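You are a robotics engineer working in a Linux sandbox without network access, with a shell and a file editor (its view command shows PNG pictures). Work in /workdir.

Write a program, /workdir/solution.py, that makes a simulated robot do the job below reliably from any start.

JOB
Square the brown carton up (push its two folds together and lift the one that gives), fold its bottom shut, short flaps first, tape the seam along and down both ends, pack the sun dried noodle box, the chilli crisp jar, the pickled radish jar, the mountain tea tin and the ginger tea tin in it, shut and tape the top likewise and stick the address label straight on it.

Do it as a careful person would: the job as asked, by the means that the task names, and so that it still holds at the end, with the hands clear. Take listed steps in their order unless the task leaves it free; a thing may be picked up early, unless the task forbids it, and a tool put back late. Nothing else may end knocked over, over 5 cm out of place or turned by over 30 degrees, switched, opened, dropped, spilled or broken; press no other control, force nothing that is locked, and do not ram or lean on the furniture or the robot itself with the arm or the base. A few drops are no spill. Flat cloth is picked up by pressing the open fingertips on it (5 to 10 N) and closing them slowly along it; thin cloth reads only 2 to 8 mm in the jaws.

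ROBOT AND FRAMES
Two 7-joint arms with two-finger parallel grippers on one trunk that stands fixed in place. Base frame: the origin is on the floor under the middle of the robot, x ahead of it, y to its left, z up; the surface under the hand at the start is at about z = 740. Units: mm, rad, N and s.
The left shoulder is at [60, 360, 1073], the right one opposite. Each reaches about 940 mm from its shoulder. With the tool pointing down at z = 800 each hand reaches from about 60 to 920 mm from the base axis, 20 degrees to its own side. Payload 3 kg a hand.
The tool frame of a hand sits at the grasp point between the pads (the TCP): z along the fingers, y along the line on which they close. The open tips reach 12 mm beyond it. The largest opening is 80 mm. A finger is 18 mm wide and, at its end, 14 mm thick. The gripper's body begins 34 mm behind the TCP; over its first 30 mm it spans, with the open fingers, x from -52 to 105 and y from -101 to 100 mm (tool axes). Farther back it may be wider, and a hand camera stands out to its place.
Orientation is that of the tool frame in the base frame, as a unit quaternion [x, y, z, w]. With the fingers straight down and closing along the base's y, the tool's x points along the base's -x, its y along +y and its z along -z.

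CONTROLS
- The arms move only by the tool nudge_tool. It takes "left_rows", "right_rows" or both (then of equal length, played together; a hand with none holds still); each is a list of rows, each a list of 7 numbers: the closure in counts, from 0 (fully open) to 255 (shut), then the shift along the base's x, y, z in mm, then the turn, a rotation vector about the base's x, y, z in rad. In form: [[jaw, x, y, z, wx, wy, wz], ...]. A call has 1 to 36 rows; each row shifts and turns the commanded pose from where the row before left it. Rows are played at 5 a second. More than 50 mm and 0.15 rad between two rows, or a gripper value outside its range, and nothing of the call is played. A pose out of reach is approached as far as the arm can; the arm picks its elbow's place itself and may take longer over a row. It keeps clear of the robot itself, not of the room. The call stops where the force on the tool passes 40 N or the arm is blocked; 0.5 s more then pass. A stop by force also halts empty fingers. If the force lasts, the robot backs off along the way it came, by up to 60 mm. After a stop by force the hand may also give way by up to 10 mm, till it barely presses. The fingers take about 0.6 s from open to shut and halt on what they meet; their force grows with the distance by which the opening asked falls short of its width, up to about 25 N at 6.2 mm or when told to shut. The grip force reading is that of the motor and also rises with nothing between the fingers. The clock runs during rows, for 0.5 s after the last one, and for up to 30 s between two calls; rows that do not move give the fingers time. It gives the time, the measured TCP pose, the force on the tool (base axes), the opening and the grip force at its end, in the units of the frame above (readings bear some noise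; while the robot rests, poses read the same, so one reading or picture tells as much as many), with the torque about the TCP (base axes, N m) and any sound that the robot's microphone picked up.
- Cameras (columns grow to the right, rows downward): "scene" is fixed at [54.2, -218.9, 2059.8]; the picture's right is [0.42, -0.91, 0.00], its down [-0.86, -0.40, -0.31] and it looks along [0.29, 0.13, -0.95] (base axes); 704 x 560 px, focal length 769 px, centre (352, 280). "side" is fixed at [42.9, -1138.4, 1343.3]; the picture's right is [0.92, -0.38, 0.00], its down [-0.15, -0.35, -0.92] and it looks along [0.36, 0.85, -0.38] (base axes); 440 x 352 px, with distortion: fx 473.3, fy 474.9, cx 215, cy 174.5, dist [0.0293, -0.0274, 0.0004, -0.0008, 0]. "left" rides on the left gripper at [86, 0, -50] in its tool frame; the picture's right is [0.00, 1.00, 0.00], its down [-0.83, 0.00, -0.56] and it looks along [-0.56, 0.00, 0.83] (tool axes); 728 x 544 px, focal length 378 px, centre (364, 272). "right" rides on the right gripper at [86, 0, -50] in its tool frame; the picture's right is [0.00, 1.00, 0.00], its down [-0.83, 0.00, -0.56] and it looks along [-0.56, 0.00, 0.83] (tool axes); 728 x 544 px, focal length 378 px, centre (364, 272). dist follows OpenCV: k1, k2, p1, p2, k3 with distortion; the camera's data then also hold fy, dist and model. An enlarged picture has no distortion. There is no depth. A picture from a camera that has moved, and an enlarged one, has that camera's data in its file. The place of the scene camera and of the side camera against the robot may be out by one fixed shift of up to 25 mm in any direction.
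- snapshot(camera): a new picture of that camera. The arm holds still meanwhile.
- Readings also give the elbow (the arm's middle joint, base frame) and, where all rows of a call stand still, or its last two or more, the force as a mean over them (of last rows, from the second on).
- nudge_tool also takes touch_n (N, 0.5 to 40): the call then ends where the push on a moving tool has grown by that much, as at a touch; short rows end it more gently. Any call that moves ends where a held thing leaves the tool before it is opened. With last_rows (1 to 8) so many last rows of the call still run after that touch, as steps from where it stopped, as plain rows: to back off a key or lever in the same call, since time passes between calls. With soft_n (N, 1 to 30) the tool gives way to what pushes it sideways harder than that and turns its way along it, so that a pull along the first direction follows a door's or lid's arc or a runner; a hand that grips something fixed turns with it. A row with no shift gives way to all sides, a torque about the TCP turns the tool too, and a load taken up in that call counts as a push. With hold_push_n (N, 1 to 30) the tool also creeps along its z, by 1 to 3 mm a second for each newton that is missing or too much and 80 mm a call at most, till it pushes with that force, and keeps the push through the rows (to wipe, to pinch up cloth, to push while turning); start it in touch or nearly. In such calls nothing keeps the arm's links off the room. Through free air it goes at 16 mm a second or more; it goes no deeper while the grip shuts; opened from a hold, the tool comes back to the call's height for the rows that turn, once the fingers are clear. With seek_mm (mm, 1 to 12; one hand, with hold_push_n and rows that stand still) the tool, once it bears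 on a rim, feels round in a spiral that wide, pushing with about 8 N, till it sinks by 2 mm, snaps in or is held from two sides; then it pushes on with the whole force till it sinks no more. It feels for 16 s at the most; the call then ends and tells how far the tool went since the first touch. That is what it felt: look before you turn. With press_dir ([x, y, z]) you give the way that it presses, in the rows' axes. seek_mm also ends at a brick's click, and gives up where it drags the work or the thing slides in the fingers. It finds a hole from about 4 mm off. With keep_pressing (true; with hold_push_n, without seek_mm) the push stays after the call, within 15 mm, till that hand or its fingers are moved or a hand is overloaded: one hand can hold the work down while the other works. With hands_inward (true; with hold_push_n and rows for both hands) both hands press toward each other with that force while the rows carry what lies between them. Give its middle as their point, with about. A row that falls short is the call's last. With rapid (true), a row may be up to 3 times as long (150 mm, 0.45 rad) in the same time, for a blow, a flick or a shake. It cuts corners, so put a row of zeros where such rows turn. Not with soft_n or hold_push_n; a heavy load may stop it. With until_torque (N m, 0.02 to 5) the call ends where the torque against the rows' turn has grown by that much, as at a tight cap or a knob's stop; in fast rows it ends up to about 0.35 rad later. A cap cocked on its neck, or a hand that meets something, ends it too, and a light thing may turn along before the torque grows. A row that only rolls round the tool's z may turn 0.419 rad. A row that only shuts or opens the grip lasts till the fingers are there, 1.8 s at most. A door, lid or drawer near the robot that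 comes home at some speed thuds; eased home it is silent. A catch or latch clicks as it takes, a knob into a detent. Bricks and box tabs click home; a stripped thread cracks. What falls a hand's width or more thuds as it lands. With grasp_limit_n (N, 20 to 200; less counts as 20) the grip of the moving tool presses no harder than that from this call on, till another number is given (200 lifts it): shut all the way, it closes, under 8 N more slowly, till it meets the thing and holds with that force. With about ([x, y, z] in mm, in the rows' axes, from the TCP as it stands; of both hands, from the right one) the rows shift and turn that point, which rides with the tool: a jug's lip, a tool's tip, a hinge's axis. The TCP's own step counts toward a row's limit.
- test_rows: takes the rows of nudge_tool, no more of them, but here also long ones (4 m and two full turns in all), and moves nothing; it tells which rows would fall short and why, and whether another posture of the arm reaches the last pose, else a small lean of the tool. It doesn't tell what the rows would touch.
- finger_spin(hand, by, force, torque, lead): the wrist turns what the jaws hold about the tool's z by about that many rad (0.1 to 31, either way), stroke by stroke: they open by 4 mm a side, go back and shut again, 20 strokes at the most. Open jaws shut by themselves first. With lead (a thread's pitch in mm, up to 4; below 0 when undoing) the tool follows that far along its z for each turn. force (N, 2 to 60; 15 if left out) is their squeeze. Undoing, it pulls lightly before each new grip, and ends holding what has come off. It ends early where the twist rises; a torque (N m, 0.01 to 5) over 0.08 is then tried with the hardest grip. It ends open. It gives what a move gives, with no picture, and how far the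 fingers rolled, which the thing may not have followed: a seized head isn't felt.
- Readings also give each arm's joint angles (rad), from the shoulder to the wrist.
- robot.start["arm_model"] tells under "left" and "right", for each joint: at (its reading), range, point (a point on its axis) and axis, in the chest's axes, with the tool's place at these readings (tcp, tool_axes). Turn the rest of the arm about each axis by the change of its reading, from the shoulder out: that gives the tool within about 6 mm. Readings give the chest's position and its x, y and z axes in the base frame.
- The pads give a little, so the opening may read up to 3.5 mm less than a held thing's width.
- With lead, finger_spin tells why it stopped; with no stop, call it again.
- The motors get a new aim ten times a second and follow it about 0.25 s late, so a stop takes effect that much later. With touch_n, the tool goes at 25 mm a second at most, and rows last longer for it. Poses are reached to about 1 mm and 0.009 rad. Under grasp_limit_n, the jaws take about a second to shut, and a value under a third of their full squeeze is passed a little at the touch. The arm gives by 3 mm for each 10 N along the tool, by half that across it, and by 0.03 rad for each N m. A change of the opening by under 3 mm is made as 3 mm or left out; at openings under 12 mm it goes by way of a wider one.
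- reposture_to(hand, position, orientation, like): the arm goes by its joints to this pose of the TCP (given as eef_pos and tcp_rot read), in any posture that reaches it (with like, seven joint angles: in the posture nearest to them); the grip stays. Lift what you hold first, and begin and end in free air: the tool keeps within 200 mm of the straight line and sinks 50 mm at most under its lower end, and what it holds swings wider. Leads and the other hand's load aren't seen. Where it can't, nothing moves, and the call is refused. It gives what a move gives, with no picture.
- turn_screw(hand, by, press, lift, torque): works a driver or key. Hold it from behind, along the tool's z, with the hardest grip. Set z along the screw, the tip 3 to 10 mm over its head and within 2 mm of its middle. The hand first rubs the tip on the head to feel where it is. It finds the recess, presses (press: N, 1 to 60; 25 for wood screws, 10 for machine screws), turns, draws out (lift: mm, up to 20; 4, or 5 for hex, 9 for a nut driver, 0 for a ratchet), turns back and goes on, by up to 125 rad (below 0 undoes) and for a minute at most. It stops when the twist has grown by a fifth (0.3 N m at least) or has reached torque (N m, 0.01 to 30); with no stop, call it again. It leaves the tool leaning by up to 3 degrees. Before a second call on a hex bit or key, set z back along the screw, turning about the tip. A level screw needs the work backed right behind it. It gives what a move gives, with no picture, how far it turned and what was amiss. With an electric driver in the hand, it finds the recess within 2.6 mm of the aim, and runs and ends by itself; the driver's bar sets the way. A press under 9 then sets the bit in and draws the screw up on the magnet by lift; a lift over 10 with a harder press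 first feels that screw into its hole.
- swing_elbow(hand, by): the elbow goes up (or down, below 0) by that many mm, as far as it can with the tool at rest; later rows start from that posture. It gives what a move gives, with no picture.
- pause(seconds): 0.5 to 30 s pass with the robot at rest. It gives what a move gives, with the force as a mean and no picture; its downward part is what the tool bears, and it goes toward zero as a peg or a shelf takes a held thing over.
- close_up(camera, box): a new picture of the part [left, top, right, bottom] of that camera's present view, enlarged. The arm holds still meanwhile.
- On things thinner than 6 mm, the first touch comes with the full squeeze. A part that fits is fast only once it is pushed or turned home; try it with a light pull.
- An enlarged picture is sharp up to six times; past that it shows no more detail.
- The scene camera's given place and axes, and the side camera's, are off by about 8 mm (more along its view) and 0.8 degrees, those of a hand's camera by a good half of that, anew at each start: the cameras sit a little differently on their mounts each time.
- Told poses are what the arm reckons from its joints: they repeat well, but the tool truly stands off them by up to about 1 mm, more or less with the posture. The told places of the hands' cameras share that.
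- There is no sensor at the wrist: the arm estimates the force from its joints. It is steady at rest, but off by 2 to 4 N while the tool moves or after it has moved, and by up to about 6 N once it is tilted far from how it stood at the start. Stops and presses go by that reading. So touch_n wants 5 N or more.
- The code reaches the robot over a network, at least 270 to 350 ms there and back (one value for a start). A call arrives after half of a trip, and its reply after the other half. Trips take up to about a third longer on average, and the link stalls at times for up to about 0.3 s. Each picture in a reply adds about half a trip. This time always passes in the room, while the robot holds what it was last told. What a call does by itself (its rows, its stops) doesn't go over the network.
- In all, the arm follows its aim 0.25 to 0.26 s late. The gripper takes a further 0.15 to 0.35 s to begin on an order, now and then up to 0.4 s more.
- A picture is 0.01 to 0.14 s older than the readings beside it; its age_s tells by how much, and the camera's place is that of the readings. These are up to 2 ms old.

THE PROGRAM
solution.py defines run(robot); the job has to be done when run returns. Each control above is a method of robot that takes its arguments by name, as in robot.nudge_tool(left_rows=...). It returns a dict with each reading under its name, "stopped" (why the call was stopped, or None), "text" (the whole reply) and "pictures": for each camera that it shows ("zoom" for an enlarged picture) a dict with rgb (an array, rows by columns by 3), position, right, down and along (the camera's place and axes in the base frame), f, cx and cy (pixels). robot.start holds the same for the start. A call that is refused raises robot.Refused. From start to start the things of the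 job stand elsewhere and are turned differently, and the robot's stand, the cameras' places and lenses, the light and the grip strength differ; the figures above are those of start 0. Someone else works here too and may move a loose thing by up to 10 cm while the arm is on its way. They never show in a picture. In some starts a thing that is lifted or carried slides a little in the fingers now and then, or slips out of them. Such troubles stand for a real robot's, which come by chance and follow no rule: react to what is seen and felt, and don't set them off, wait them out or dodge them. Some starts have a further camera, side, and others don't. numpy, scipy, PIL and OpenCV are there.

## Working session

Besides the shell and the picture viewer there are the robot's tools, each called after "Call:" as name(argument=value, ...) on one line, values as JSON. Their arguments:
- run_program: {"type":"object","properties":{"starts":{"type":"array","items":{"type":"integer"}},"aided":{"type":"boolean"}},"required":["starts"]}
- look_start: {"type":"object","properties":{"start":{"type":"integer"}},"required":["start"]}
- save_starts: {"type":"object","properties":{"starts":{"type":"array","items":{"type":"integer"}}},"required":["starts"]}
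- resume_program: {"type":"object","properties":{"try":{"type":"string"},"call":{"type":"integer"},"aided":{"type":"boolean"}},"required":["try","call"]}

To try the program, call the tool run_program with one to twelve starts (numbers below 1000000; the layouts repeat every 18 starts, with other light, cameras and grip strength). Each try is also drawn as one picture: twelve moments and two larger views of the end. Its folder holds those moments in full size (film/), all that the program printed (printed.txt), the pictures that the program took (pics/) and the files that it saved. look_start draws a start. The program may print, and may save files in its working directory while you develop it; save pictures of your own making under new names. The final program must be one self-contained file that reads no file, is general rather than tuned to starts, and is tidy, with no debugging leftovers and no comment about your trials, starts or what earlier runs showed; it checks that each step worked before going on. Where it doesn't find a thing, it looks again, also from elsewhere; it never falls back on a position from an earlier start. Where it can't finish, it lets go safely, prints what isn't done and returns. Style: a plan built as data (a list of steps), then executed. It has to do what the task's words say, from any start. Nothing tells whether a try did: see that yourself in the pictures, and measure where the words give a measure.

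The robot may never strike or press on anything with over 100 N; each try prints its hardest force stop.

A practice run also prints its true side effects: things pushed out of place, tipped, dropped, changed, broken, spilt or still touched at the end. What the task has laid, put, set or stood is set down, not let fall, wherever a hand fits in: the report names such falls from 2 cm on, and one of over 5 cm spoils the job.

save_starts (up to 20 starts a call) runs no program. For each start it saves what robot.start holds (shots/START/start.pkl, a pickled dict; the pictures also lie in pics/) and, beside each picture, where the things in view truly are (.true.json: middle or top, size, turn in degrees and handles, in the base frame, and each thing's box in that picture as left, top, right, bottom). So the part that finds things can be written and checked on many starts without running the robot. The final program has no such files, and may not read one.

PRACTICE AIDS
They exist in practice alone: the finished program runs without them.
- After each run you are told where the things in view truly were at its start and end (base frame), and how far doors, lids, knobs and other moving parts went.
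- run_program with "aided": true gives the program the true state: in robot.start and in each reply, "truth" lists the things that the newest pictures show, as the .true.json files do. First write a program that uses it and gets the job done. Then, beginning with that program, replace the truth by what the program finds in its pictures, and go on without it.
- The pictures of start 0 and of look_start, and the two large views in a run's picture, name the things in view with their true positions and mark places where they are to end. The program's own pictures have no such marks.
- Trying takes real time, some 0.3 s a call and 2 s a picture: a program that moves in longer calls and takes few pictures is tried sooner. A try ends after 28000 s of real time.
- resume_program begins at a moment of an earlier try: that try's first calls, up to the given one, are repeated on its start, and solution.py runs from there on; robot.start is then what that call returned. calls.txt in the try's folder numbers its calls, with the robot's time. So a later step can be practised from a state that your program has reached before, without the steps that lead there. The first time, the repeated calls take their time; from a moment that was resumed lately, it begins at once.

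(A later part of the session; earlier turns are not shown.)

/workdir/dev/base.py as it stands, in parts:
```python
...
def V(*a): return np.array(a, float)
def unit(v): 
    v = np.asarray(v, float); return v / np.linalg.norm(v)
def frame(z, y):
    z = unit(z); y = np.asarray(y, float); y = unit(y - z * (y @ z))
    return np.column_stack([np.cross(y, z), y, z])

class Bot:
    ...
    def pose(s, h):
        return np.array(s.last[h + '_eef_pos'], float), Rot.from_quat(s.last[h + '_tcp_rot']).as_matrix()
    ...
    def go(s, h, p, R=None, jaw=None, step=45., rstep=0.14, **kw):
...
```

Call:
run_program(starts=[0], aided=true)

```text
start 0: the program ran to its end; ended at 12 s after 14 calls; force stops 0; side effects: none; picture: runs/002_start0/film.png
truly, at the start (base frame, mm): sun dried noodle box middle [630.0, -60.0, 760.0], turned -90.0 degrees; brown carton inside top [348.0, -98.0, 813.0], turned -92.0 degrees; chilli crisp jar middle [352.0, 164.0, 772.0], turned -162.0 degrees; pickled radish jar middle [342.0, 55.0, 772.0], turned -111.0 degrees; mountain tea tin middle [447.0, 148.0, 774.0], turned 173.0 degrees; ginger tea tin middle [443.0, 70.0, 774.0], turned 177.0 degrees; address label middle [592.0, 90.0, 815.0], turned -78.0 degrees; brown carton back top flap middle [469.0, -242.0, 751.0], turned to 0.0 degrees (shut 90.0, open 0.0); brown carton back wall middle [386.0, -239.0, 751.0], turned to 178.0 degrees (shut 90.0, open 0.0); brown carton front top flap middle [474.0, -102.0, 742.0], turned to 0.0 degrees (shut 90.0, open 0.0); carton leaflet middle [769.0, -215.0, 873.0], turned -91.0 degrees; brown carton right wall middle [385.0, -269.0, 744.0], turned to 2.0 degrees (shut 90.0, open 0.0); label feeder middle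 [625.0, 96.0, 777.0], turned -78.0 degrees; red tape gun middle [435.0, -412.0, 769.0], turned -3.0 degrees; brown carton left top flap middle [471.0, -71.0, 748.0], turned to 0.0 degrees (shut 90.0, open 0.0); brown carton left wall middle [391.0, -69.0, 748.0], turned to 2.0 degrees (shut 90.0, open 0.0)
truly, at the end (base frame, mm): sun dried noodle box middle [630.0, -60.0, 760.0], turned -90.0 degrees; brown carton inside top [348.0, -98.0, 813.0], turned -92.0 degrees; chilli crisp jar middle [352.0, 164.0, 772.0], turned -162.0 degrees; pickled radish jar middle [342.0, 55.0, 772.0], turned -111.0 degrees; mountain tea tin middle [447.0, 148.0, 774.0], turned 173.0 degrees; ginger tea tin middle [443.0, 70.0, 774.0], turned 177.0 degrees; address label middle [592.0, 90.0, 815.0], turned -78.0 degrees; red tape gun middle [435.0, -412.0, 769.0], turned -3.0 degrees; brown carton right wall middle [385.0, -269.0, 744.0], turned to 2.0 degrees (shut 90.0, open 0.0); brown carton right top flap middle [465.0, -272.0, 744.0], turned to -0.0 degrees (shut 90.0, open 0.0); brown carton right bottom flap middle [305.0, -267.0, 744.0], turned to -0.0 degrees (shut 90.0, open 0.0); label feeder middle [625.0, 96.0, 777.0], turned -78.0 degrees; brown carton back wall middle [386.0, -239.0, 751.0], turned to 178.0 degrees (shut 90.0, open 0.0); brown carton back top flap middle [469.0, -242.0, 751.0], turned to 0.0 degrees (shut 90.0, open 0.0)
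truly, parts that move: brown carton back top flap turns from 90 (shut) to 0 (open) degrees: 0 at the start, 0 to 0 on the way, 0 at the end; brown carton back wall turns from 90 (shut) to 0 (open) degrees: 178 at the start, 178 to 178 on the way, 178 at the end; brown carton front top flap turns from 90 (shut) to 0 (open) degrees: 0 at the start, 0 to 0 on the way, 0 at the end; brown carton right wall turns from 90 (shut) to 0 (open) degrees: 2 at the start, 2 to 2 on the way, 2 at the end; brown carton left top flap turns from 90 (shut) to 0 (open) degrees: 0 at the start, 0 to 0 on the way, 0 at the end; brown carton left wall turns from 90 (shut) to 0 (open) degrees: 2 at the start, 2 to 2 on the way, 2 at the end; brown carton back bottom flap turns from 90 (shut) to 0 (open) degrees: 0 at the start, 0 to 0 on the way, 0 at the end; brown carton right bottom flap turns from 90 (shut) to 0 (open) degrees: -0 at the start, -0 to -0 on the way, -0 at the end
4.0], 'moves': 'turns', 'axis': [-1.0, 0.03, 0.0], 'pivot': [387.0, -199.0, 743.0], 'now': 2.0, 'shut_open': [90.0, 0.0]}, {'name': 'label feeder', 'centre': [625.0, 96.0, 777.0], 'size': [120.0, 118.0, 75.0], 'yaw': -78.0, 'tilt': 0, 'foot_top_z': [740.0, 815.0]}, {'name': 'red tape gun', 'centre': [435.0, -412.0, 769.0], 'size': [307.0, 125.0, 58.0], 'yaw': -3.0, 'tilt': 0, 'foot_top_z': [740.0, 798.0], 'handles': [[341.0, -423.0, 769.0]]}, {'name': 'brown carton left top flap', 'centre': [471.0, -71.0, 748.0], 'handles': [[498.0, -72.0, 748.0]], 'moves': 'turns', 'axis': [0.03, 1.0, -0.03], 'pivot': [435.0, -70.0, 748.0], 'now': 0.0, 'shut_open': [90.0, 0.0]}, {'name': 'brown carton left wall', 'centre': [391.0, -69.0, 748.0], 'moves': 'turns', 'axis': [-1.0, 0.03, 0.0], 'pivot': [389.0, -139.0, 749.0], 'now':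 2.0, 'shut_open': [90.0, 0.0]}]
left go [ 450  330 1100] -> [ 449.5  330.2 1099.1] F [0.9, -0.7, -0.8] w 80.0 None t 1.9
right go [ 450 -200 1150] -> [ 449.9 -200.  1150.6] F [-0.4, -1.8, -0.9] w 80.0 None t 3.5
t: 3.5
left_eef_pos: [450.5, 330.0, 1099.1]
left_tcp_rot: [0.0, 1.0, 0.0, -0.001]
left_force: [0.0, 0.7, -1.1]
left_ft_torque: [-0.05, -0.11, 0.04]
left_grip_width: 80.0
left_gripper_force: 0.0
left_joint angles: [0.091, -0.504, -0.012, 2.499, -0.007, 1.147, 0.082]
left_elbow: [-19.8, 368.1, 1390.1]
right_eef_pos: [449.9, -200.0, 1150.6]
right_tcp_rot: [0.002, 0.992, -0.001, 0.123]
right_force: [-0.4, -1.8, -0.9]
right_ft_torque: [0.29, -0.18, 0.08]
right_grip_width: 80.0
right_gripper_force: 0.1
right_joint angles: [0.232, -0.576, 0.168, 2.482, -0.002, 1.002, 0.389]
right_elbow: [-43.9, -370.0, 1381.9]
right joints allow a turn about the tool's z of: [2.443, -4.887]
chest position: [0.3, -0.1, 1073.1]
chest axes: [[1.0, -0.0001, -0.0003], [0.0001, 1.0, 0.0], [0.0003, 0.0, 1.0]]
dict_keys(['stopped', 'text', 't', 'left_eef_pos', 'left_tcp_rot', 'left_force', 'left_ft_torque', 'left_grip_width', 'left_gripper_force', 'left_joint angles', 'left_elbow', 'right_eef_pos', 'right_tcp_rot', 'right_force', 'right_ft_torque', 'right_grip_width', 'right_gripper_force', 'right_joint angles', 'right_elbow', "right joints allow a turn about the tool's z of", 'chest position', 'chest axes', 'truth', 'pictures'])
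taken
dict_keys(['stopped', 'text', 'taken', 'truth', 'pictures'])
right go [ 470 -410  950] -> [ 469.7 -410.2  950.3] F [-1.2, 2.0, 0.7] w 80.0 None t 6.6
right go [ 400 -560 1050] -> [ 400.5 -560.4 1049.2] F [-0.7, 0.3, 0.6] w 80.0 None t 9.8
```

```bash
cd /workdir; ls -R runs/002_start0; cat runs/002_start0/calls.txt
```

```text
runs/002_start0:
calls.txt
film
film.png
pics
printed.txt
solution.py

runs/002_start0/film:
00_0s.png
01_0s.png
02_7s.png
03_7s.png
04_7s.png
05_7s.png
06_10s.png
07_10s.png
08_10s.png
09_10s.png
10_12s.png
11_12s.png

runs/002_start0/pics:
000_left.json
000_left.png
000_right.json
000_right.png
000_scene.json
000_scene.png
000_side.json
000_side.png
003_right.json
003_right.png
004_zoom.json
004_zoom.png
007_right.json
007_right.png
008_side.json
008_side.png
009_zoom.json
009_zoom.png
011_scene.json
011_scene.png
012_zoom.json
012_zoom.png
013_zoom.json
013_zoom.png
014_zoom.json
014_zoom.png
015_zoom.json
015_zoom.png
1 1.9 s nudge_tool
2 3.5 s nudge_tool
3 3.8 s snapshot
4 4.3 s close_up
5 6.6 s nudge_tool
6 6.9 s snapshot
7 7.4 s snapshot
8 7.9 s close_up
9 9.8 s nudge_tool
10 10.1 s snapshot
11 10.6 s close_up
12 11.0 s close_up
13 11.5 s close_up
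14 11.9 s close_up
```

View /workdir/runs/002_start0/film.png

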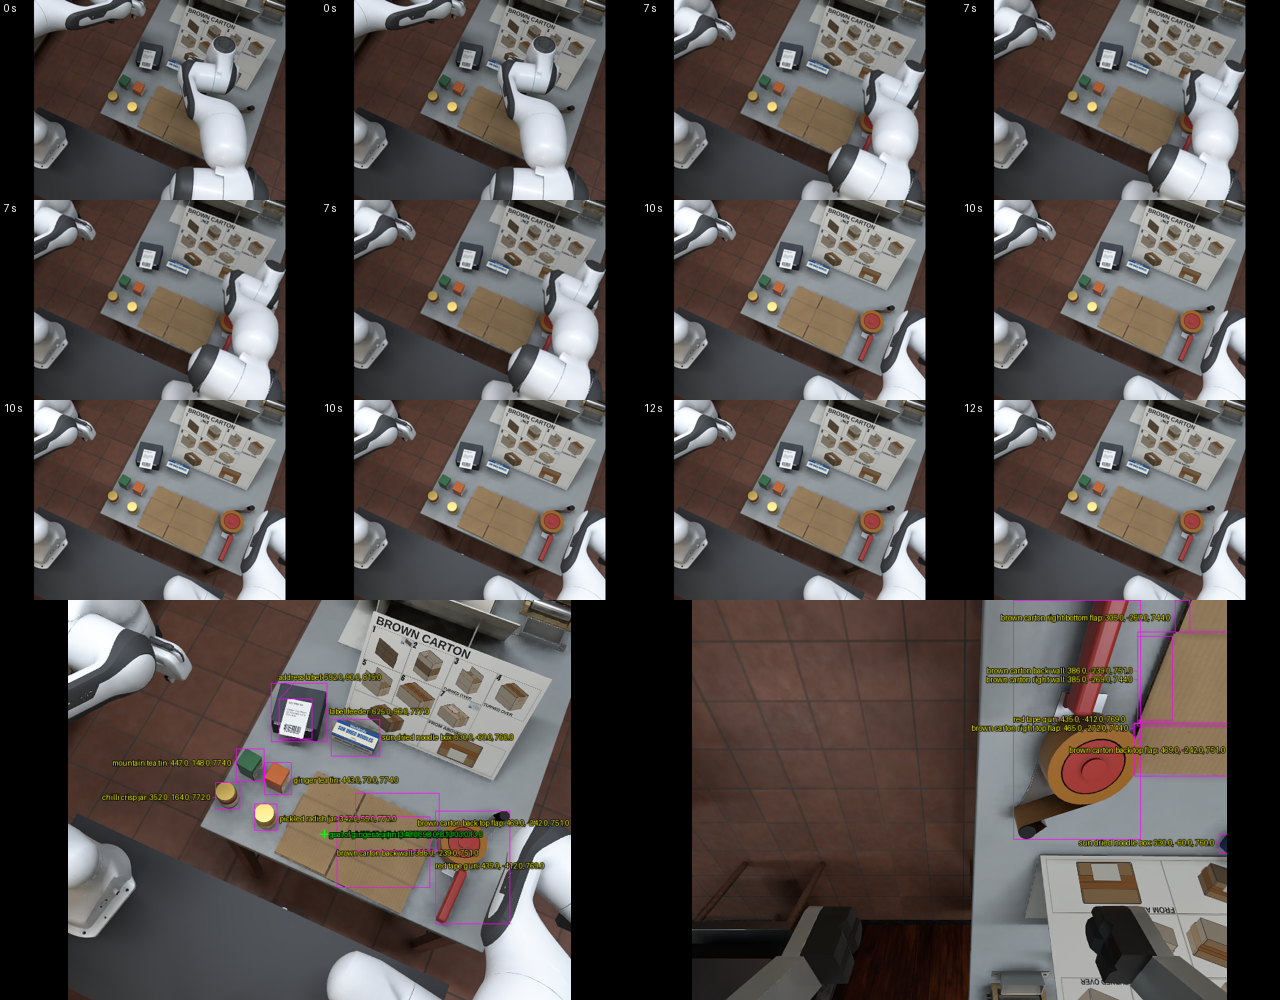

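View /workdir/runs/002_start0/pics/012_zoom.png

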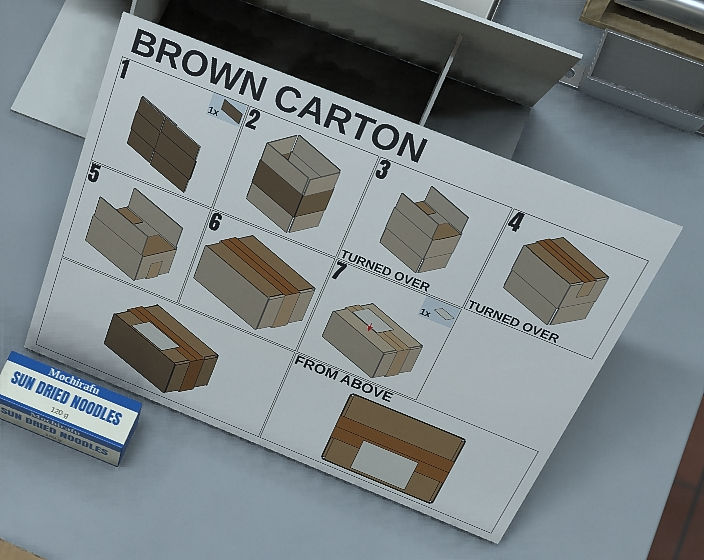

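View /workdir/runs/002_start0/pics/007_right.png

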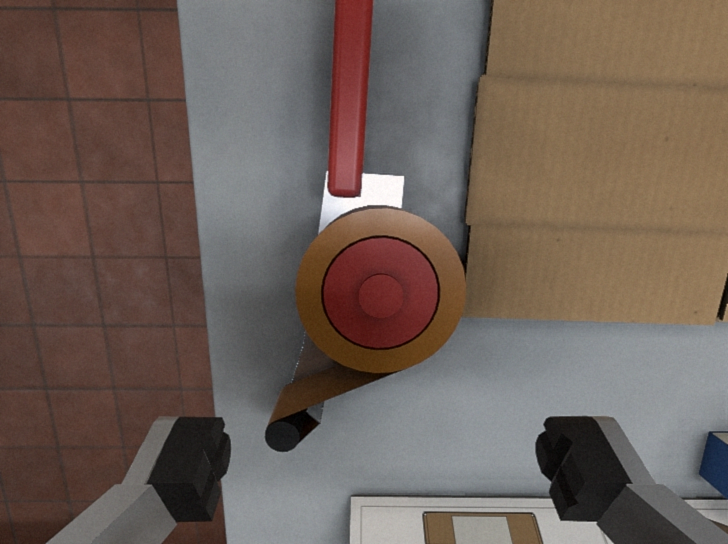

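View /workdir/runs/002_start0/pics/009_zoom.png

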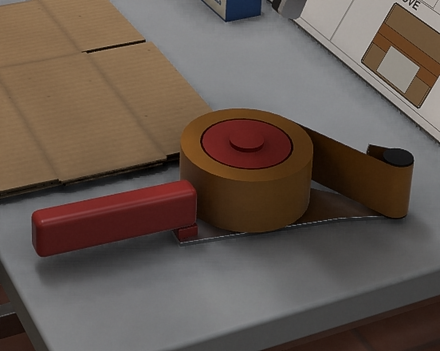

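View /workdir/runs/002_start0/pics/013_zoom.png

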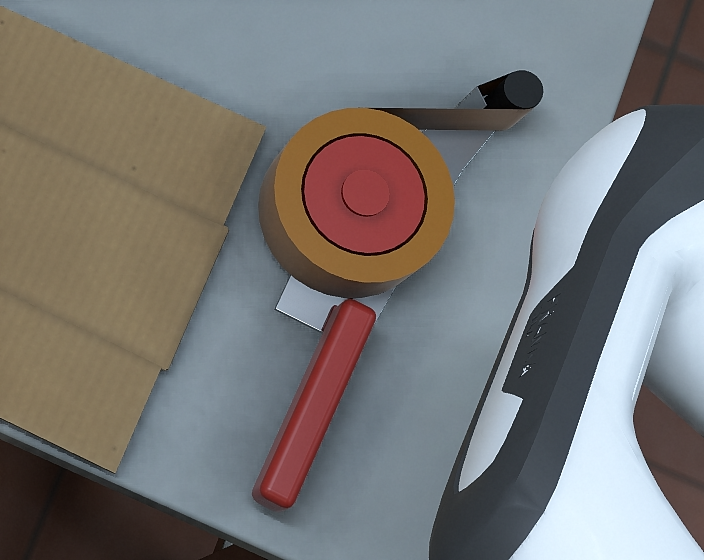

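View /workdir/runs/002_start0/pics/015_zoom.png

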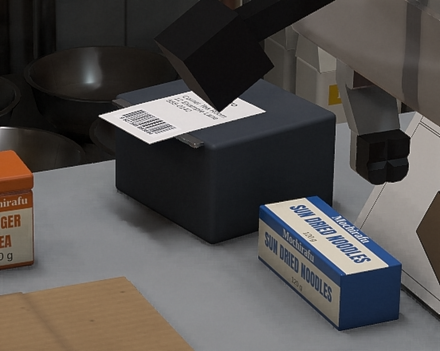

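View /workdir/runs/002_start0/pics/004_zoom.png

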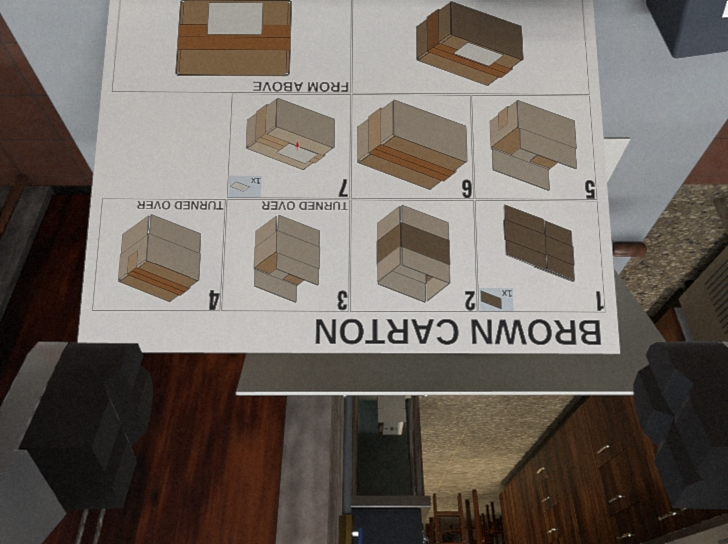

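```bash
cd /workdir; cat >> dev/base.py <<'E'

CAMP = V(86, 0, -50); CAMZ = V(-0.5624, 0, 0.8269)
def look_pose(target, direction, dist, y):
    """tool pose whose camera looks along direction at target from dist; y is the picture's right"""
    Rc = frame(direction, y)
    Rt = frame(CAMZ, [0, 1, 0])
    R = Rc @ Rt.T
    c = np.asarray(target, float) - unit(direction) * dist
    return c - R @ CAMP, R
def proj(pic, P):
    d = np.asarray(P, float) - pic['position']
    z = d @ np.asarray(pic['along'])
    return np.stack([pic['cx'] + pic['f'] * (d @ np.asarray(pic['right'])) / z, pic['cy'] + pic['f'] * (d @ np.asarray(pic['down'])) / z], -1)
E
cat dev/base.py > solution.py; cat >> solution.py <<'E'

def run(robot):
    b = Bot(robot)
    D = frame([0,0,-1],[0,1,0])
    b.go('left', [450, 330, 1100], D)
    def look(t, d, dist, y, half=None):
        p, R = look_pose(t, d, dist, y)
        q, _ = b.pose('right')
        b.go('right', [q[0], q[1], 1020])
        b.go('right', [p[0], p[1], 1020], R)
        b.go('right', p, R)
        pic = robot.snapshot(camera='right')['pictures']['right']
        if half:
            u, v = proj(pic, t)
            robot.close_up(camera='right', box=[int(u-half*4/3), int(v-half), int(u+half*4/3), int(v+half)])
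    look([435,-412,790],[0,0,-1],260,[-1,0,0])
    look([575,-460,790],[0,0,-1],170,[0,1,0],60)
    look([575,-460,770],[0.3,-0.8,-0.8],220,[1,0,0],60)
    look([575,-460,770],[-0.8,-0.5,-1],220,[0.5,-0.8,0],60)
    look([390,-170,745],[0,0,-1],330,[0,1,0])
    look([390,-339,745],[0.7,0,-1],220,[0,1,0], 80)
E
```

```text
(no output)
```

Call:
run_program(starts=[0], aided=true)

```text
start 0: the program ran to its end; ended at 44 s after 29 calls; force stops 0; side effects: none; picture: runs/003_start0/film.png
truly, at the start (base frame, mm): sun dried noodle box middle [630.0, -60.0, 760.0], turned -90.0 degrees; brown carton inside top [348.0, -98.0, 813.0], turned -92.0 degrees; chilli crisp jar middle [352.0, 164.0, 772.0], turned -162.0 degrees; pickled radish jar middle [342.0, 55.0, 772.0], turned -111.0 degrees; mountain tea tin middle [447.0, 148.0, 774.0], turned 173.0 degrees; ginger tea tin middle [443.0, 70.0, 774.0], turned 177.0 degrees; address label middle [592.0, 90.0, 815.0], turned -78.0 degrees; brown carton back top flap middle [469.0, -242.0, 751.0], turned to 0.0 degrees (shut 90.0, open 0.0); brown carton back wall middle [386.0, -239.0, 751.0], turned to 178.0 degrees (shut 90.0, open 0.0); brown carton front top flap middle [474.0, -102.0, 742.0], turned to 0.0 degrees (shut 90.0, open 0.0); carton leaflet middle [769.0, -215.0, 873.0], turned -91.0 degrees; brown carton right wall middle [385.0, -269.0, 744.0], turned to 2.0 degrees (shut 90.0, open 0.0); label feeder middle [625.0, 96.0, 777.0], turned -78.0 degrees; red tape gun middle [435.0, -412.0, 769.0], turned -3.0 degrees; brown carton left top flap middle [471.0, -71.0, 748.0], turned to 0.0 degrees (shut 90.0, open 0.0); brown carton left wall middle [391.0, -69.0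, 748.0], turned to 2.0 degrees (shut 90.0, open 0.0)
truly, at the end (base frame, mm): sun dried noodle box middle [630.0, -60.0, 760.0], turned -90.0 degrees; brown carton inside top [348.0, -98.0, 813.0], turned -92.0 degrees; chilli crisp jar middle [352.0, 164.0, 772.0], turned -162.0 degrees; pickled radish jar middle [342.0, 55.0, 772.0], turned -111.0 degrees; mountain tea tin middle [447.0, 148.0, 774.0], turned 173.0 degrees; ginger tea tin middle [443.0, 70.0, 774.0], turned 177.0 degrees; address label middle [592.0, 90.0, 815.0], turned -78.0 degrees; brown carton right wall middle [385.0, -269.0, 744.0], turned to 2.0 degrees (shut 90.0, open 0.0); brown carton right bottom flap middle [305.0, -267.0, 744.0], turned to -0.0 degrees (shut 90.0, open 0.0); brown carton back wall middle [386.0, -239.0, 751.0], turned to 178.0 degrees (shut 90.0, open 0.0); red tape gun middle [435.0, -412.0, 769.0], turned -3.0 degrees; brown carton back bottom flap middle [302.0, -236.0, 751.0], turned to 0.0 degrees (shut 90.0, open 0.0); brown carton right top flap middle [465.0, -272.0, 744.0], turned to -0.0 degrees (shut 90.0, open 0.0); brown carton back top flap middle [469.0, -242.0, 751.0], turned to 0.0 degrees (shut 90.0, open 0.0); brown carton front bottom flap middle [306.0, -97.0, 742.0], turned to 0.0 degrees (shut 90.0, open 0.0); brown carton front top flap middle [474.0, -102.0, 742.0], turned to 0.0 degrees (shut 90.0, open 0.0)
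truly, parts that move: brown carton back top flap turns from 90 (shut) to 0 (open) degrees: 0 at the start, 0 to 0 on the way, 0 at the end; brown carton back wall turns from 90 (shut) to 0 (open) degrees: 178 at the start, 178 to 178 on the way, 178 at the end; brown carton front top flap turns from 90 (shut) to 0 (open) degrees: 0 at the start, 0 to 0 on the way, 0 at the end; brown carton right wall turns from 90 (shut) to 0 (open) degrees: 2 at the start, 2 to 2 on the way, 2 at the end; brown carton left top flap turns from 90 (shut) to 0 (open) degrees: 0 at the start, 0 to 0 on the way, 0 at the end; brown carton left wall turns from 90 (shut) to 0 (open) degrees: 2 at the start, 2 to 2 on the way, 2 at the end; brown carton back bottom flap turns from 90 (shut) to 0 (open) degrees: 0 at the start, 0 to 0 on the way, 0 at the end; brown carton right bottom flap turns from 90 (shut) to 0 (open) degrees: -0 at the start, -0 to -0 on the way, -0 at the end
left go [ 450  330 1100] -> [ 449.5  330.2 1099.1] F [0.9, -0.7, -0.8] w 80.0 None t 1.9
right go [ 523.1 -227.6 1020. ] -> [ 522.9 -227.5 1020.8] F [-0.4, -0.6, 0.3] w 80.0 None t 2.9
right go [ 435. -369. 1020.] -> [ 435.7 -369.2 1018.5] F [0.0, 0.4, 1.6] w 80.0 None t 6.1
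right go [ 435.  -369.   960.3] -> [ 434.2 -369.3  960.5] F [-1.0, -1.6, 3.0] w 80.0 None t 7.3
right go [ 434.2 -369.3 1020. ] -> [ 434.7 -368.7 1020.8] F [0.5, -1.6, 1.0] w 80.0 None t 9.0
right go [ 618. -460. 1020.] -> [ 618.  -460.2 1019.4] F [-3.0, 2.3, 1.4] w 80.0 None t 12.2
right go [ 618.  -460.   870.3] -> [ 618.  -460.3  870.9] F [-1.2, 2.2, 2.7] w 80.0 None t 13.8
right go [ 618.  -460.3 1020. ] -> [ 618.2 -460.2 1019.4] F [-1.3, 1.6, 1.3] w 80.0 None t 16.4
right go [ 541.6 -401.3 1020. ] -> [ 541.3 -401.4 1020. ] F [0.5, -2.6, 2.0] w 80.0 None t 19.6
right go [ 541.6 -401.3  889.5] -> [ 541.5 -401.1  889.8] F [-1.2, -1.6, 1.2] w 80.0 None t 21.2
right go [ 541.5 -401.1 1020. ] -> [ 541.8 -401.7 1020.7] F [0.3, -1.2, -0.6] w 80.0 None t 23.5
right go [ 624.3 -429.2 1020. ] -> [ 625.1 -429.1 1019.1] F [-3.0, -0.6, 1.7] w 80.0 None t 28.8
right go [ 624.3 -429.2  894.3] -> [ 623.1 -429.7  894.2] F [-2.4, -0.5, 2.4] w 80.0 None t 30.2
right go [ 623.1 -429.7 1020. ] -> [ 623.7 -428.9 1020.3] F [-1.9, 0.4, -0.1] w 80.0 None t 32.5
right go [ 433. -170. 1020.] -> [ 433.9 -170.2 1020.4] F [-1.7, 0.7, 0.6] w 80.0 None t 37.1
right go [ 433.  -170.   985.3] -> [ 432.7 -170.7  984.6] F [-1.5, 2.2, 2.5] w 80.0 None t 38.1
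right go [ 432.7 -170.7 1020. ] -> [ 433.3 -170.9 1020.3] F [-2.7, 0.5, -1.5] w 80.0 None t 39.5
right go [ 350.5 -339.  1020. ] -> [ 350.1 -338.9 1020.2] F [-1.0, 0.6, 0.8] w 80.0 None t 41.3
right go [ 350.5 -339.   876.4] -> [ 350.1 -339.   876.1] F [-0.8, -0.9, 1.8] w 80.0 None t 42.9
```

```bash
cd /workdir; cat > dev/mont.py <<'E'
import sys, cv2, numpy as np
def mont(files, out, cols=2, scale=1.0):
    ims=[cv2.imread(f) for f in files]
    H=max(i.shape[0] for i in ims); W=max(i.shape[1] for i in ims)
    t=[]
    for f,i in zip(files,ims):
        c=np.zeros((H,W,3),np.uint8); c[:i.shape[0],:i.shape[1]]=i
        c=cv2.resize(c,None,fx=scale,fy=scale,interpolation=cv2.INTER_AREA)
        cv2.putText(c,f.split('/')[-1][:-4],(4,14),0,0.5,(0,255,255),1)
        t.append(c)
    while len(t)%cols: t.append(np.zeros_like(t[0]))
    cv2.imwrite(out,np.vstack([np.hstack(t[i:i+cols]) for i in range(0,len(t),cols)]))
if __name__=='__main__':
    mont(sys.argv[4:],sys.argv[1],int(sys.argv[2]),float(sys.argv[3]))
E
ls runs/003_start0/pics/*.png; python3 dev/mont.py pics/m.png 2 1 $(ls runs/003_start0/pics/*.png | tail -n +5 | head -6);  python3 dev/mont.py pics/m2.png 2 1 $(ls runs/003_start0/pics/*.png | tail -n 4)
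```

```text
runs/003_start0/pics/000_left.png
runs/003_start0/pics/000_right.png
runs/003_start0/pics/000_scene.png
runs/003_start0/pics/000_side.png
runs/003_start0/pics/006_right.png
runs/003_start0/pics/011_right.png
runs/003_start0/pics/012_zoom.png
runs/003_start0/pics/017_right.png
runs/003_start0/pics/018_zoom.png
runs/003_start0/pics/023_right.png
runs/003_start0/pics/024_zoom.png
runs/003_start0/pics/029_right.png
runs/003_start0/pics/034_right.png
runs/003_start0/pics/035_zoom.png
```

View /workdir/pics/m.png

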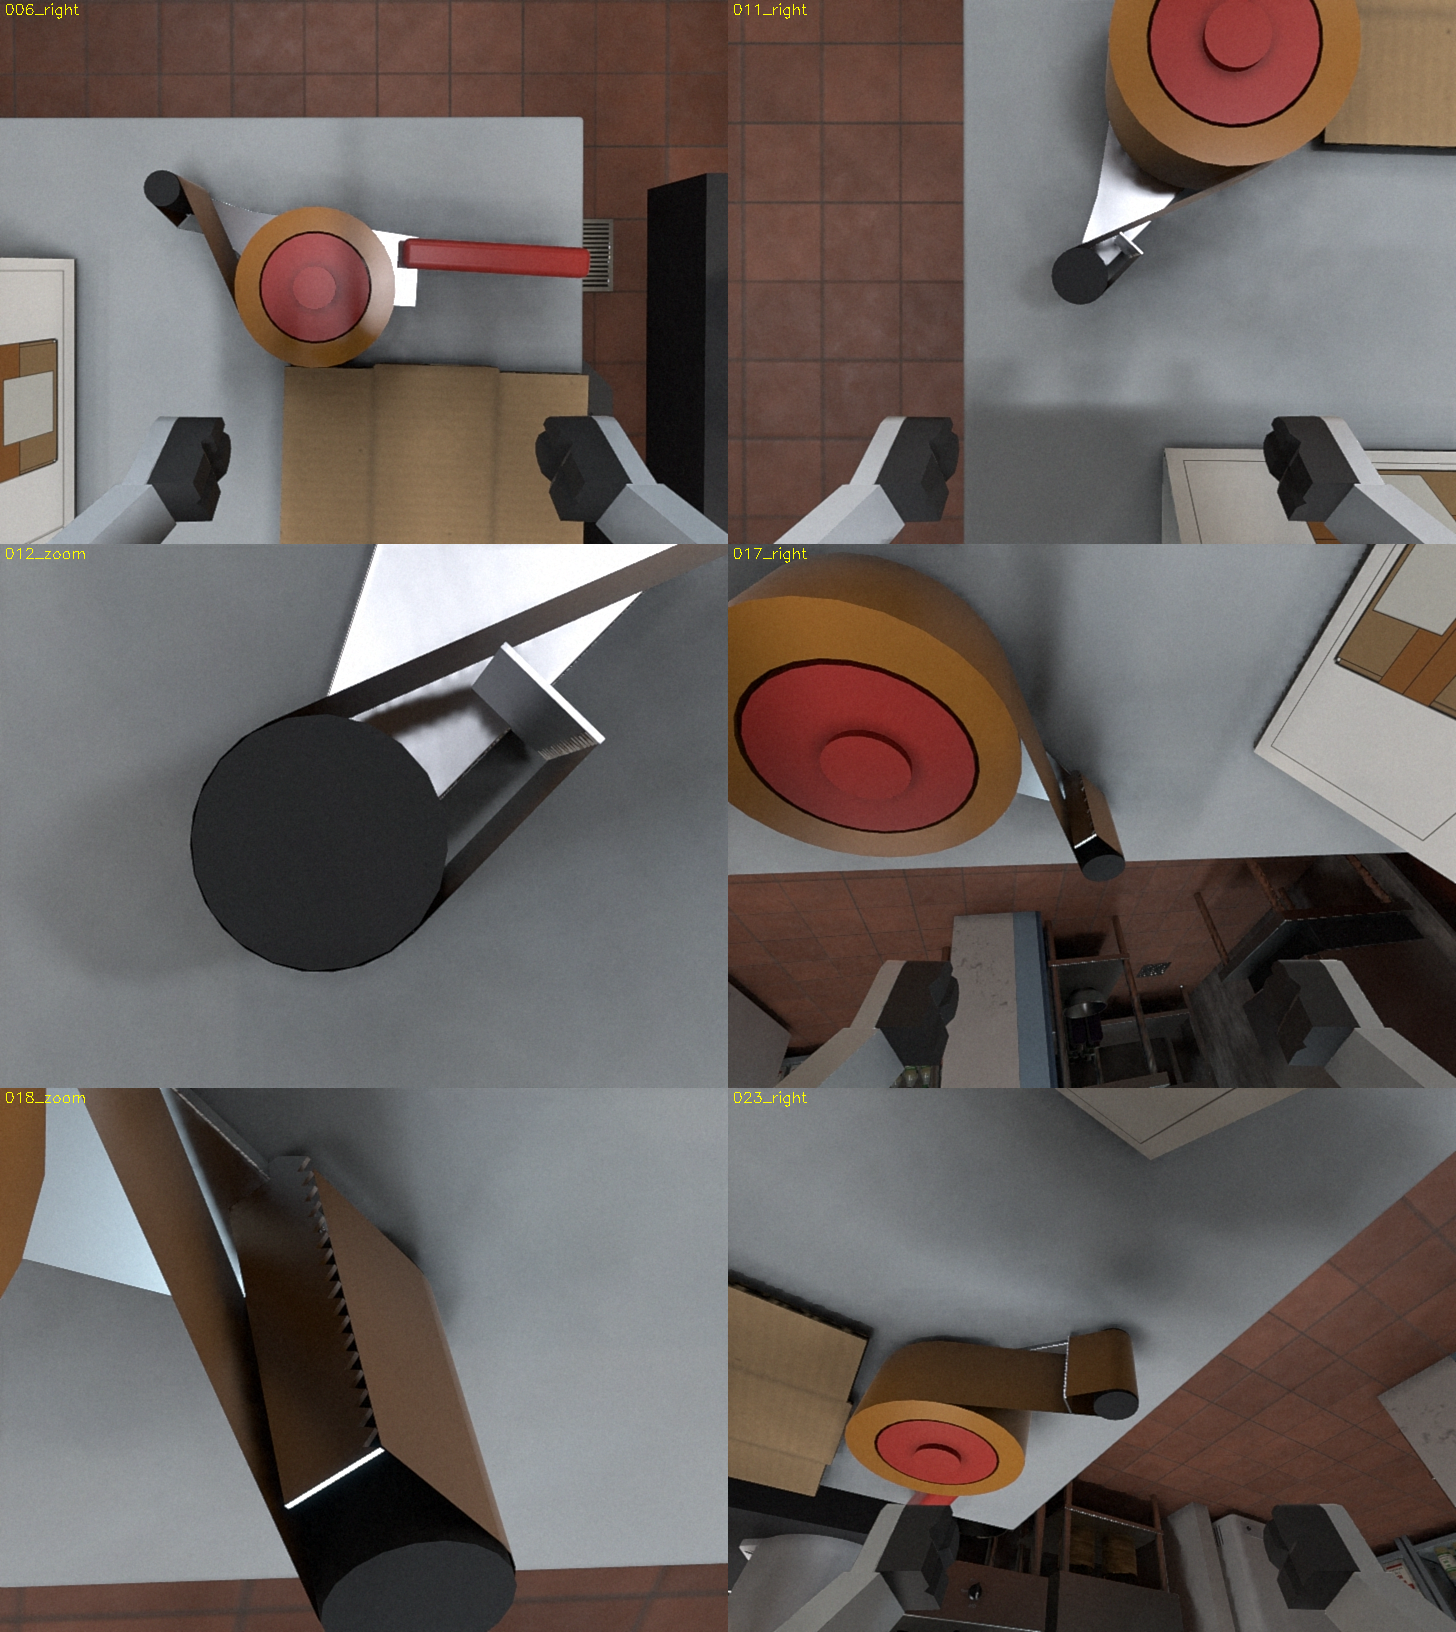

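View /workdir/pics/m2.png

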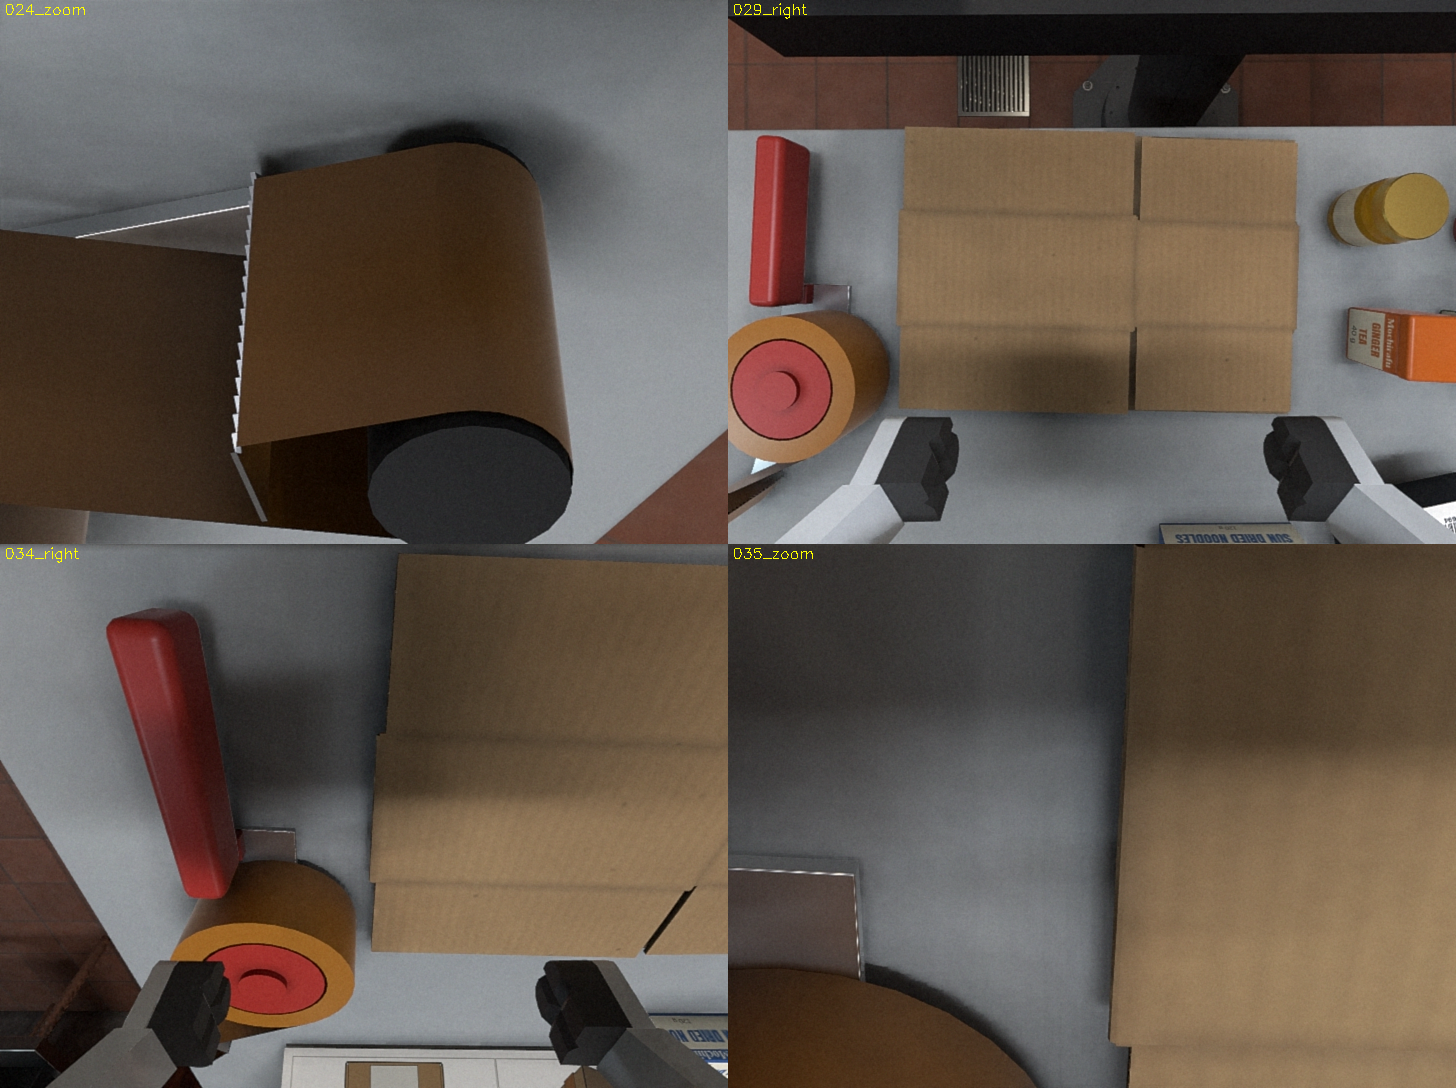

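```bash
cd /workdir; cat > dev/geo.py <<'E'
import json, numpy as np, cv2
def load(path):
    d=json.load(open(path[:-4]+'.json'))
    for k in ('position','right','down','along'): d[k]=np.array(d[k],float)
    d['rgb']=cv2.imread(path)[:,:,::-1].copy()
    return d
def ray(p,u,v):
    return p['along']+p['right']*(u-p['cx'])/p['f']+p['down']*(v-p['cy'])/p['f']
def onz(p,u,v,z):
    r=ray(p,u,v); return p['position']+r*(z-p['position'][2])/r[2]
def proj(p,P):
    d=np.asarray(P,float)-p['position']; z=d@p['along']
    return np.stack([p['cx']+p['f']*(d@p['right'])/z,p['cy']+p['f']*(d@p['down'])/z],-1)
def tri(obs):
    A=np.zeros((3,3));b=np.zeros(3)
    for p,u,v in obs:
        r=ray(p,u,v); r/=np.linalg.norm(r); M=np.eye(3)-np.outer(r,r); A+=M; b+=M@p['position']
    return np.linalg.solve(A,b)
E
python3 - <<'E'
import sys; sys.path.insert(0,'dev')
from geo import *
np.set_printoptions(precision=1,suppress=True)
P='runs/003_start0/pics/'
z=load(P+'012_zoom.png'); print({k:v for k,v in z.items() if k!='rgb'})
a=load(P+'006_right.png'); b=load(P+'011_right.png'); c=load(P+'024_zoom.png'); e=load(P+'018_zoom.png'); g=load(P+'029_right.png'); h=load(P+'034_right.png')
print('roller top',tri([(z,319,299),(c,470,490),(a,162,188)]))
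print('blade edge top',tri([(z,603,197),(c,233,452),(e,383,361)]))
print('blade root top',tri([(z,504,100),(c,265,520),(e,286,419)]))
for zz in (795,796):
  print('roller',onz(z,319,299,zz),np.linalg.norm(onz(z,191,299,zz)-onz(z,447,299,zz)),'blade',onz(z,603,197,zz),onz(z,504,100,zz))
print('roll',onz(a,315,287,794),np.linalg.norm(onz(a,235,287,794)-onz(a,395,287,794)),np.linalg.norm(onz(a,259,287,794)-onz(a,371,287,794)))
for zz in (785,788):
  print('handle',onz(a,404,239,zz),onz(a,404,266,zz),onz(a,589,250,zz),onz(a,589,276,zz))
print('plate',onz(a,415,306,742),onz(a,418,237,742))
E
```

```text
{'position': array([ 576.1, -459. ,  961.2]), 'right': array([-0.,  1., -0.]), 'down': array([ 1.,  0., -0.]), 'along': array([-0., -0., -1.]), 'f': 1711.8, 'cx': 373.1, 'cy': 281.1, 'age_s': 0.044}
roller top [ 575.1 -468.4  798.5]
blade edge top [ 568.7 -441.4  803.1]
blade root top [ 559.6 -450.7  802.9]
roller [ 577.6 -464.5  795. ] 24.856867392084162 blade [ 567.7 -436.9  795. ] [ 558.3 -446.5  795. ]
roller [ 577.6 -464.4  796. ] 24.707307419809318 blade [ 567.8 -437.   796. ] [ 558.4 -446.6  796. ]
roll [ 468.3 -399.8  794. ] 109.22234056397366 76.45563839478157
handle [ 406.5 -433.1  785. ] [ 406.5 -414.   785. ] [ 275.9 -424.9  785. ] [ 275.9 -406.5  785. ]
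handle [ 406.8 -432.8  788. ] [ 406.9 -414.   788. ] [ 277.7 -424.7  788. ] [ 277.7 -406.6  788. ]
plate [ 393.  -381.5  742. ] [ 390.4 -438.1  742. ]
```

```bash
cd /workdir; cat > dev/base.py <<'E'
import numpy as np, math, time
from scipy.spatial.transform import Rotation as Rot
np.set_printoptions(precision=1, suppress=True, linewidth=200)

def V(*a): return np.array(a, float)
def unit(v): 
    v = np.asarray(v, float); return v / np.linalg.norm(v)
def frame(z, y):
    z = unit(z); y = np.asarray(y, float); y = unit(y - z * (y @ z))
    return np.column_stack([np.cross(y, z), y, z])
def fzx(z, x):
    z = unit(z); x = np.asarray(x, float); x = unit(x - z * (x @ z))
    return np.column_stack([x, np.cross(z, x), z])
def rot(axis, deg): return Rot.from_rotvec(unit(axis) * math.radians(deg)).as_matrix()
X, Y, Z = np.eye(3)
HANDS = ('left', 'right')
CAMP = V(86, 0, -50); CAMZ = V(-0.5624, 0, 0.8269)
def look_pose(target, direction, dist, y):
    Rc = frame(direction, y)
    Rt = frame(CAMZ, [0, 1, 0])
    R = Rc @ Rt.T
    c = np.asarray(target, float) - unit(direction) * dist
    return c - R @ CAMP, R
def proj(pic, P):
    d = np.asarray(P, float) - pic['position']
    z = d @ np.asarray(pic['along'])
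    return np.stack([pic['cx'] + pic['f'] * (d @ np.asarray(pic['right'])) / z, pic['cy'] + pic['f'] * (d @ np.asarray(pic['down'])) / z], -1)

class Bot:
    def __init__(s, robot):
        s.r = robot; s.last = robot.start
        if 'left_eef_pos' not in s.last: s.last = robot.pause(seconds=0.5)
        s.jaw = {h: (0 if s.last[h + '_grip_width'] > 78 else 255) for h in HANDS}
        s.cmd = {h: s.pose(h) for h in HANDS}
        s.n = 0
    def pose(s, h):
        return np.array(s.last[h + '_eef_pos'], float), Rot.from_quat(s.last[h + '_tcp_rot']).as_matrix()
    def show(s, tag=''):
        r = s.last
        print(tag, 't', r['t'], '|', ' | '.join('%s %s F%s w%s' % (h[0], np.array(r[h + '_eef_pos']), np.array(r[h + '_force']), r[h + '_grip_width']) for h in s.moved), r['stopped'] or '')
        known = ('t:', 'left_', 'right_', 'chest', 'left joints', 'right joints')
        for l in r['text'].split('\n'):
            if l and not l.startswith(known): print('    >>', l)
    def path(s, left=None, right=None, step=45., rstep=0.14, tag='', meas=False, **kw):
        """each of left/right: list of (p, R[, jaw]) waypoints; equal lengths"""
        way = {h: w for h, w in (('left', left), ('right', right)) if w is not None}
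        rows = {h: [] for h in way}
        cur = {h: (s.pose(h) if meas else s.cmd[h]) for h in way}
        for i in range(len(next(iter(way.values())))):
            n = 1; dl = {}
            for h in way:
                w = way[h][i]
                p = cur[h][0] if w[0] is None else np.asarray(w[0], float); R = cur[h][1] if w[1] is None else w[1]
                if len(w) > 2 and w[2] is not None: s.jaw[h] = w[2]
                d = p - cur[h][0]; o = Rot.from_matrix(R @ cur[h][1].T).as_rotvec()
                n = max(n, math.ceil(max(np.linalg.norm(d) / step, np.linalg.norm(o) / rstep)))
                dl[h] = (d, o); cur[h] = (p, R)
            for h in way:
                rows[h] += [[int(s.jaw[h])] + [float(x) for x in np.r_[dl[h][0], dl[h][1]] / n]] * n
        N = len(next(iter(rows.values()))); s.moved = list(way)
        for i in range(0, N, 36):
            s.last = s.r.nudge_tool(**{h + '_rows': rows[h][i:i + 36] for h in way}, **kw)
            if s.last['stopped']: break
        for h in way:
            s.cmd[h] = s.pose(h) if (s.last['stopped'] or 'hold_push_n' in kw or 'soft_n' in kw) else cur[h]
        s.show(tag)
        for h in way:
            e = s.pose(h)[0] - cur[h][0]; a = Rot.from_matrix(s.pose(h)[1] @ cur[h][1].T).magnitude()
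            if np.linalg.norm(e) > 3 or a > 0.03: print('    off', h, e, round(a, 3))
        return s.last
    def go(s, h, p=None, R=None, jaw=None, **kw):
        return s.path(**{h: [(p, R, jaw)]}, **kw)
    def by(s, h, d, **kw):
        return s.go(h, s.cmd[h][0] + V(*d), **kw)
    def snap(s, cam='side', names=('carton',), box=None):
        r = s.r.close_up(camera=cam, box=box) if box else s.r.snapshot(camera=cam)
        s.T = {t['name']: t for t in r.get('truth', [])}
        out = []
        for n, t in sorted(s.T.items()):
            if any(k in n for k in names) and 'leaflet' not in n:
                n = n.replace('brown carton', 'C').replace(' flap', '')
                out.append('%s %s' % (n, t['now']) if 'now' in t else '%s %s y%s t%s' % (n, t.get('centre', t.get('top')), t.get('yaw'), t.get('tilt')))
        print('   SNAP', '; '.join(out))
        return next(iter(r['pictures'].values()))
E
cat dev/base.py > solution.py; cat >> solution.py <<'E'

def run(robot):
    b = Bot(robot)
    RL = fzx(-Z, Y); RR = fzx(-Z, Y)
    yl, yr, x = 48, -292, 378
    b.path(left=[([x+10, yl+16, 950], RL, 255)], right=[([x, yr-18, 950], RR, 255)])
    b.snap('left', ()); b.snap('right', ())
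    b.go('left', [x+25, yl+16, 830], rot(X, 0) @ RL)
    b.go('right', [x, yr-18, 770])
    b.go('right', [x, yr-18, 745], touch_n=5, step=4)
    b.snap('side'); b.snap('right', ())
E
```

```text
(no output)
```

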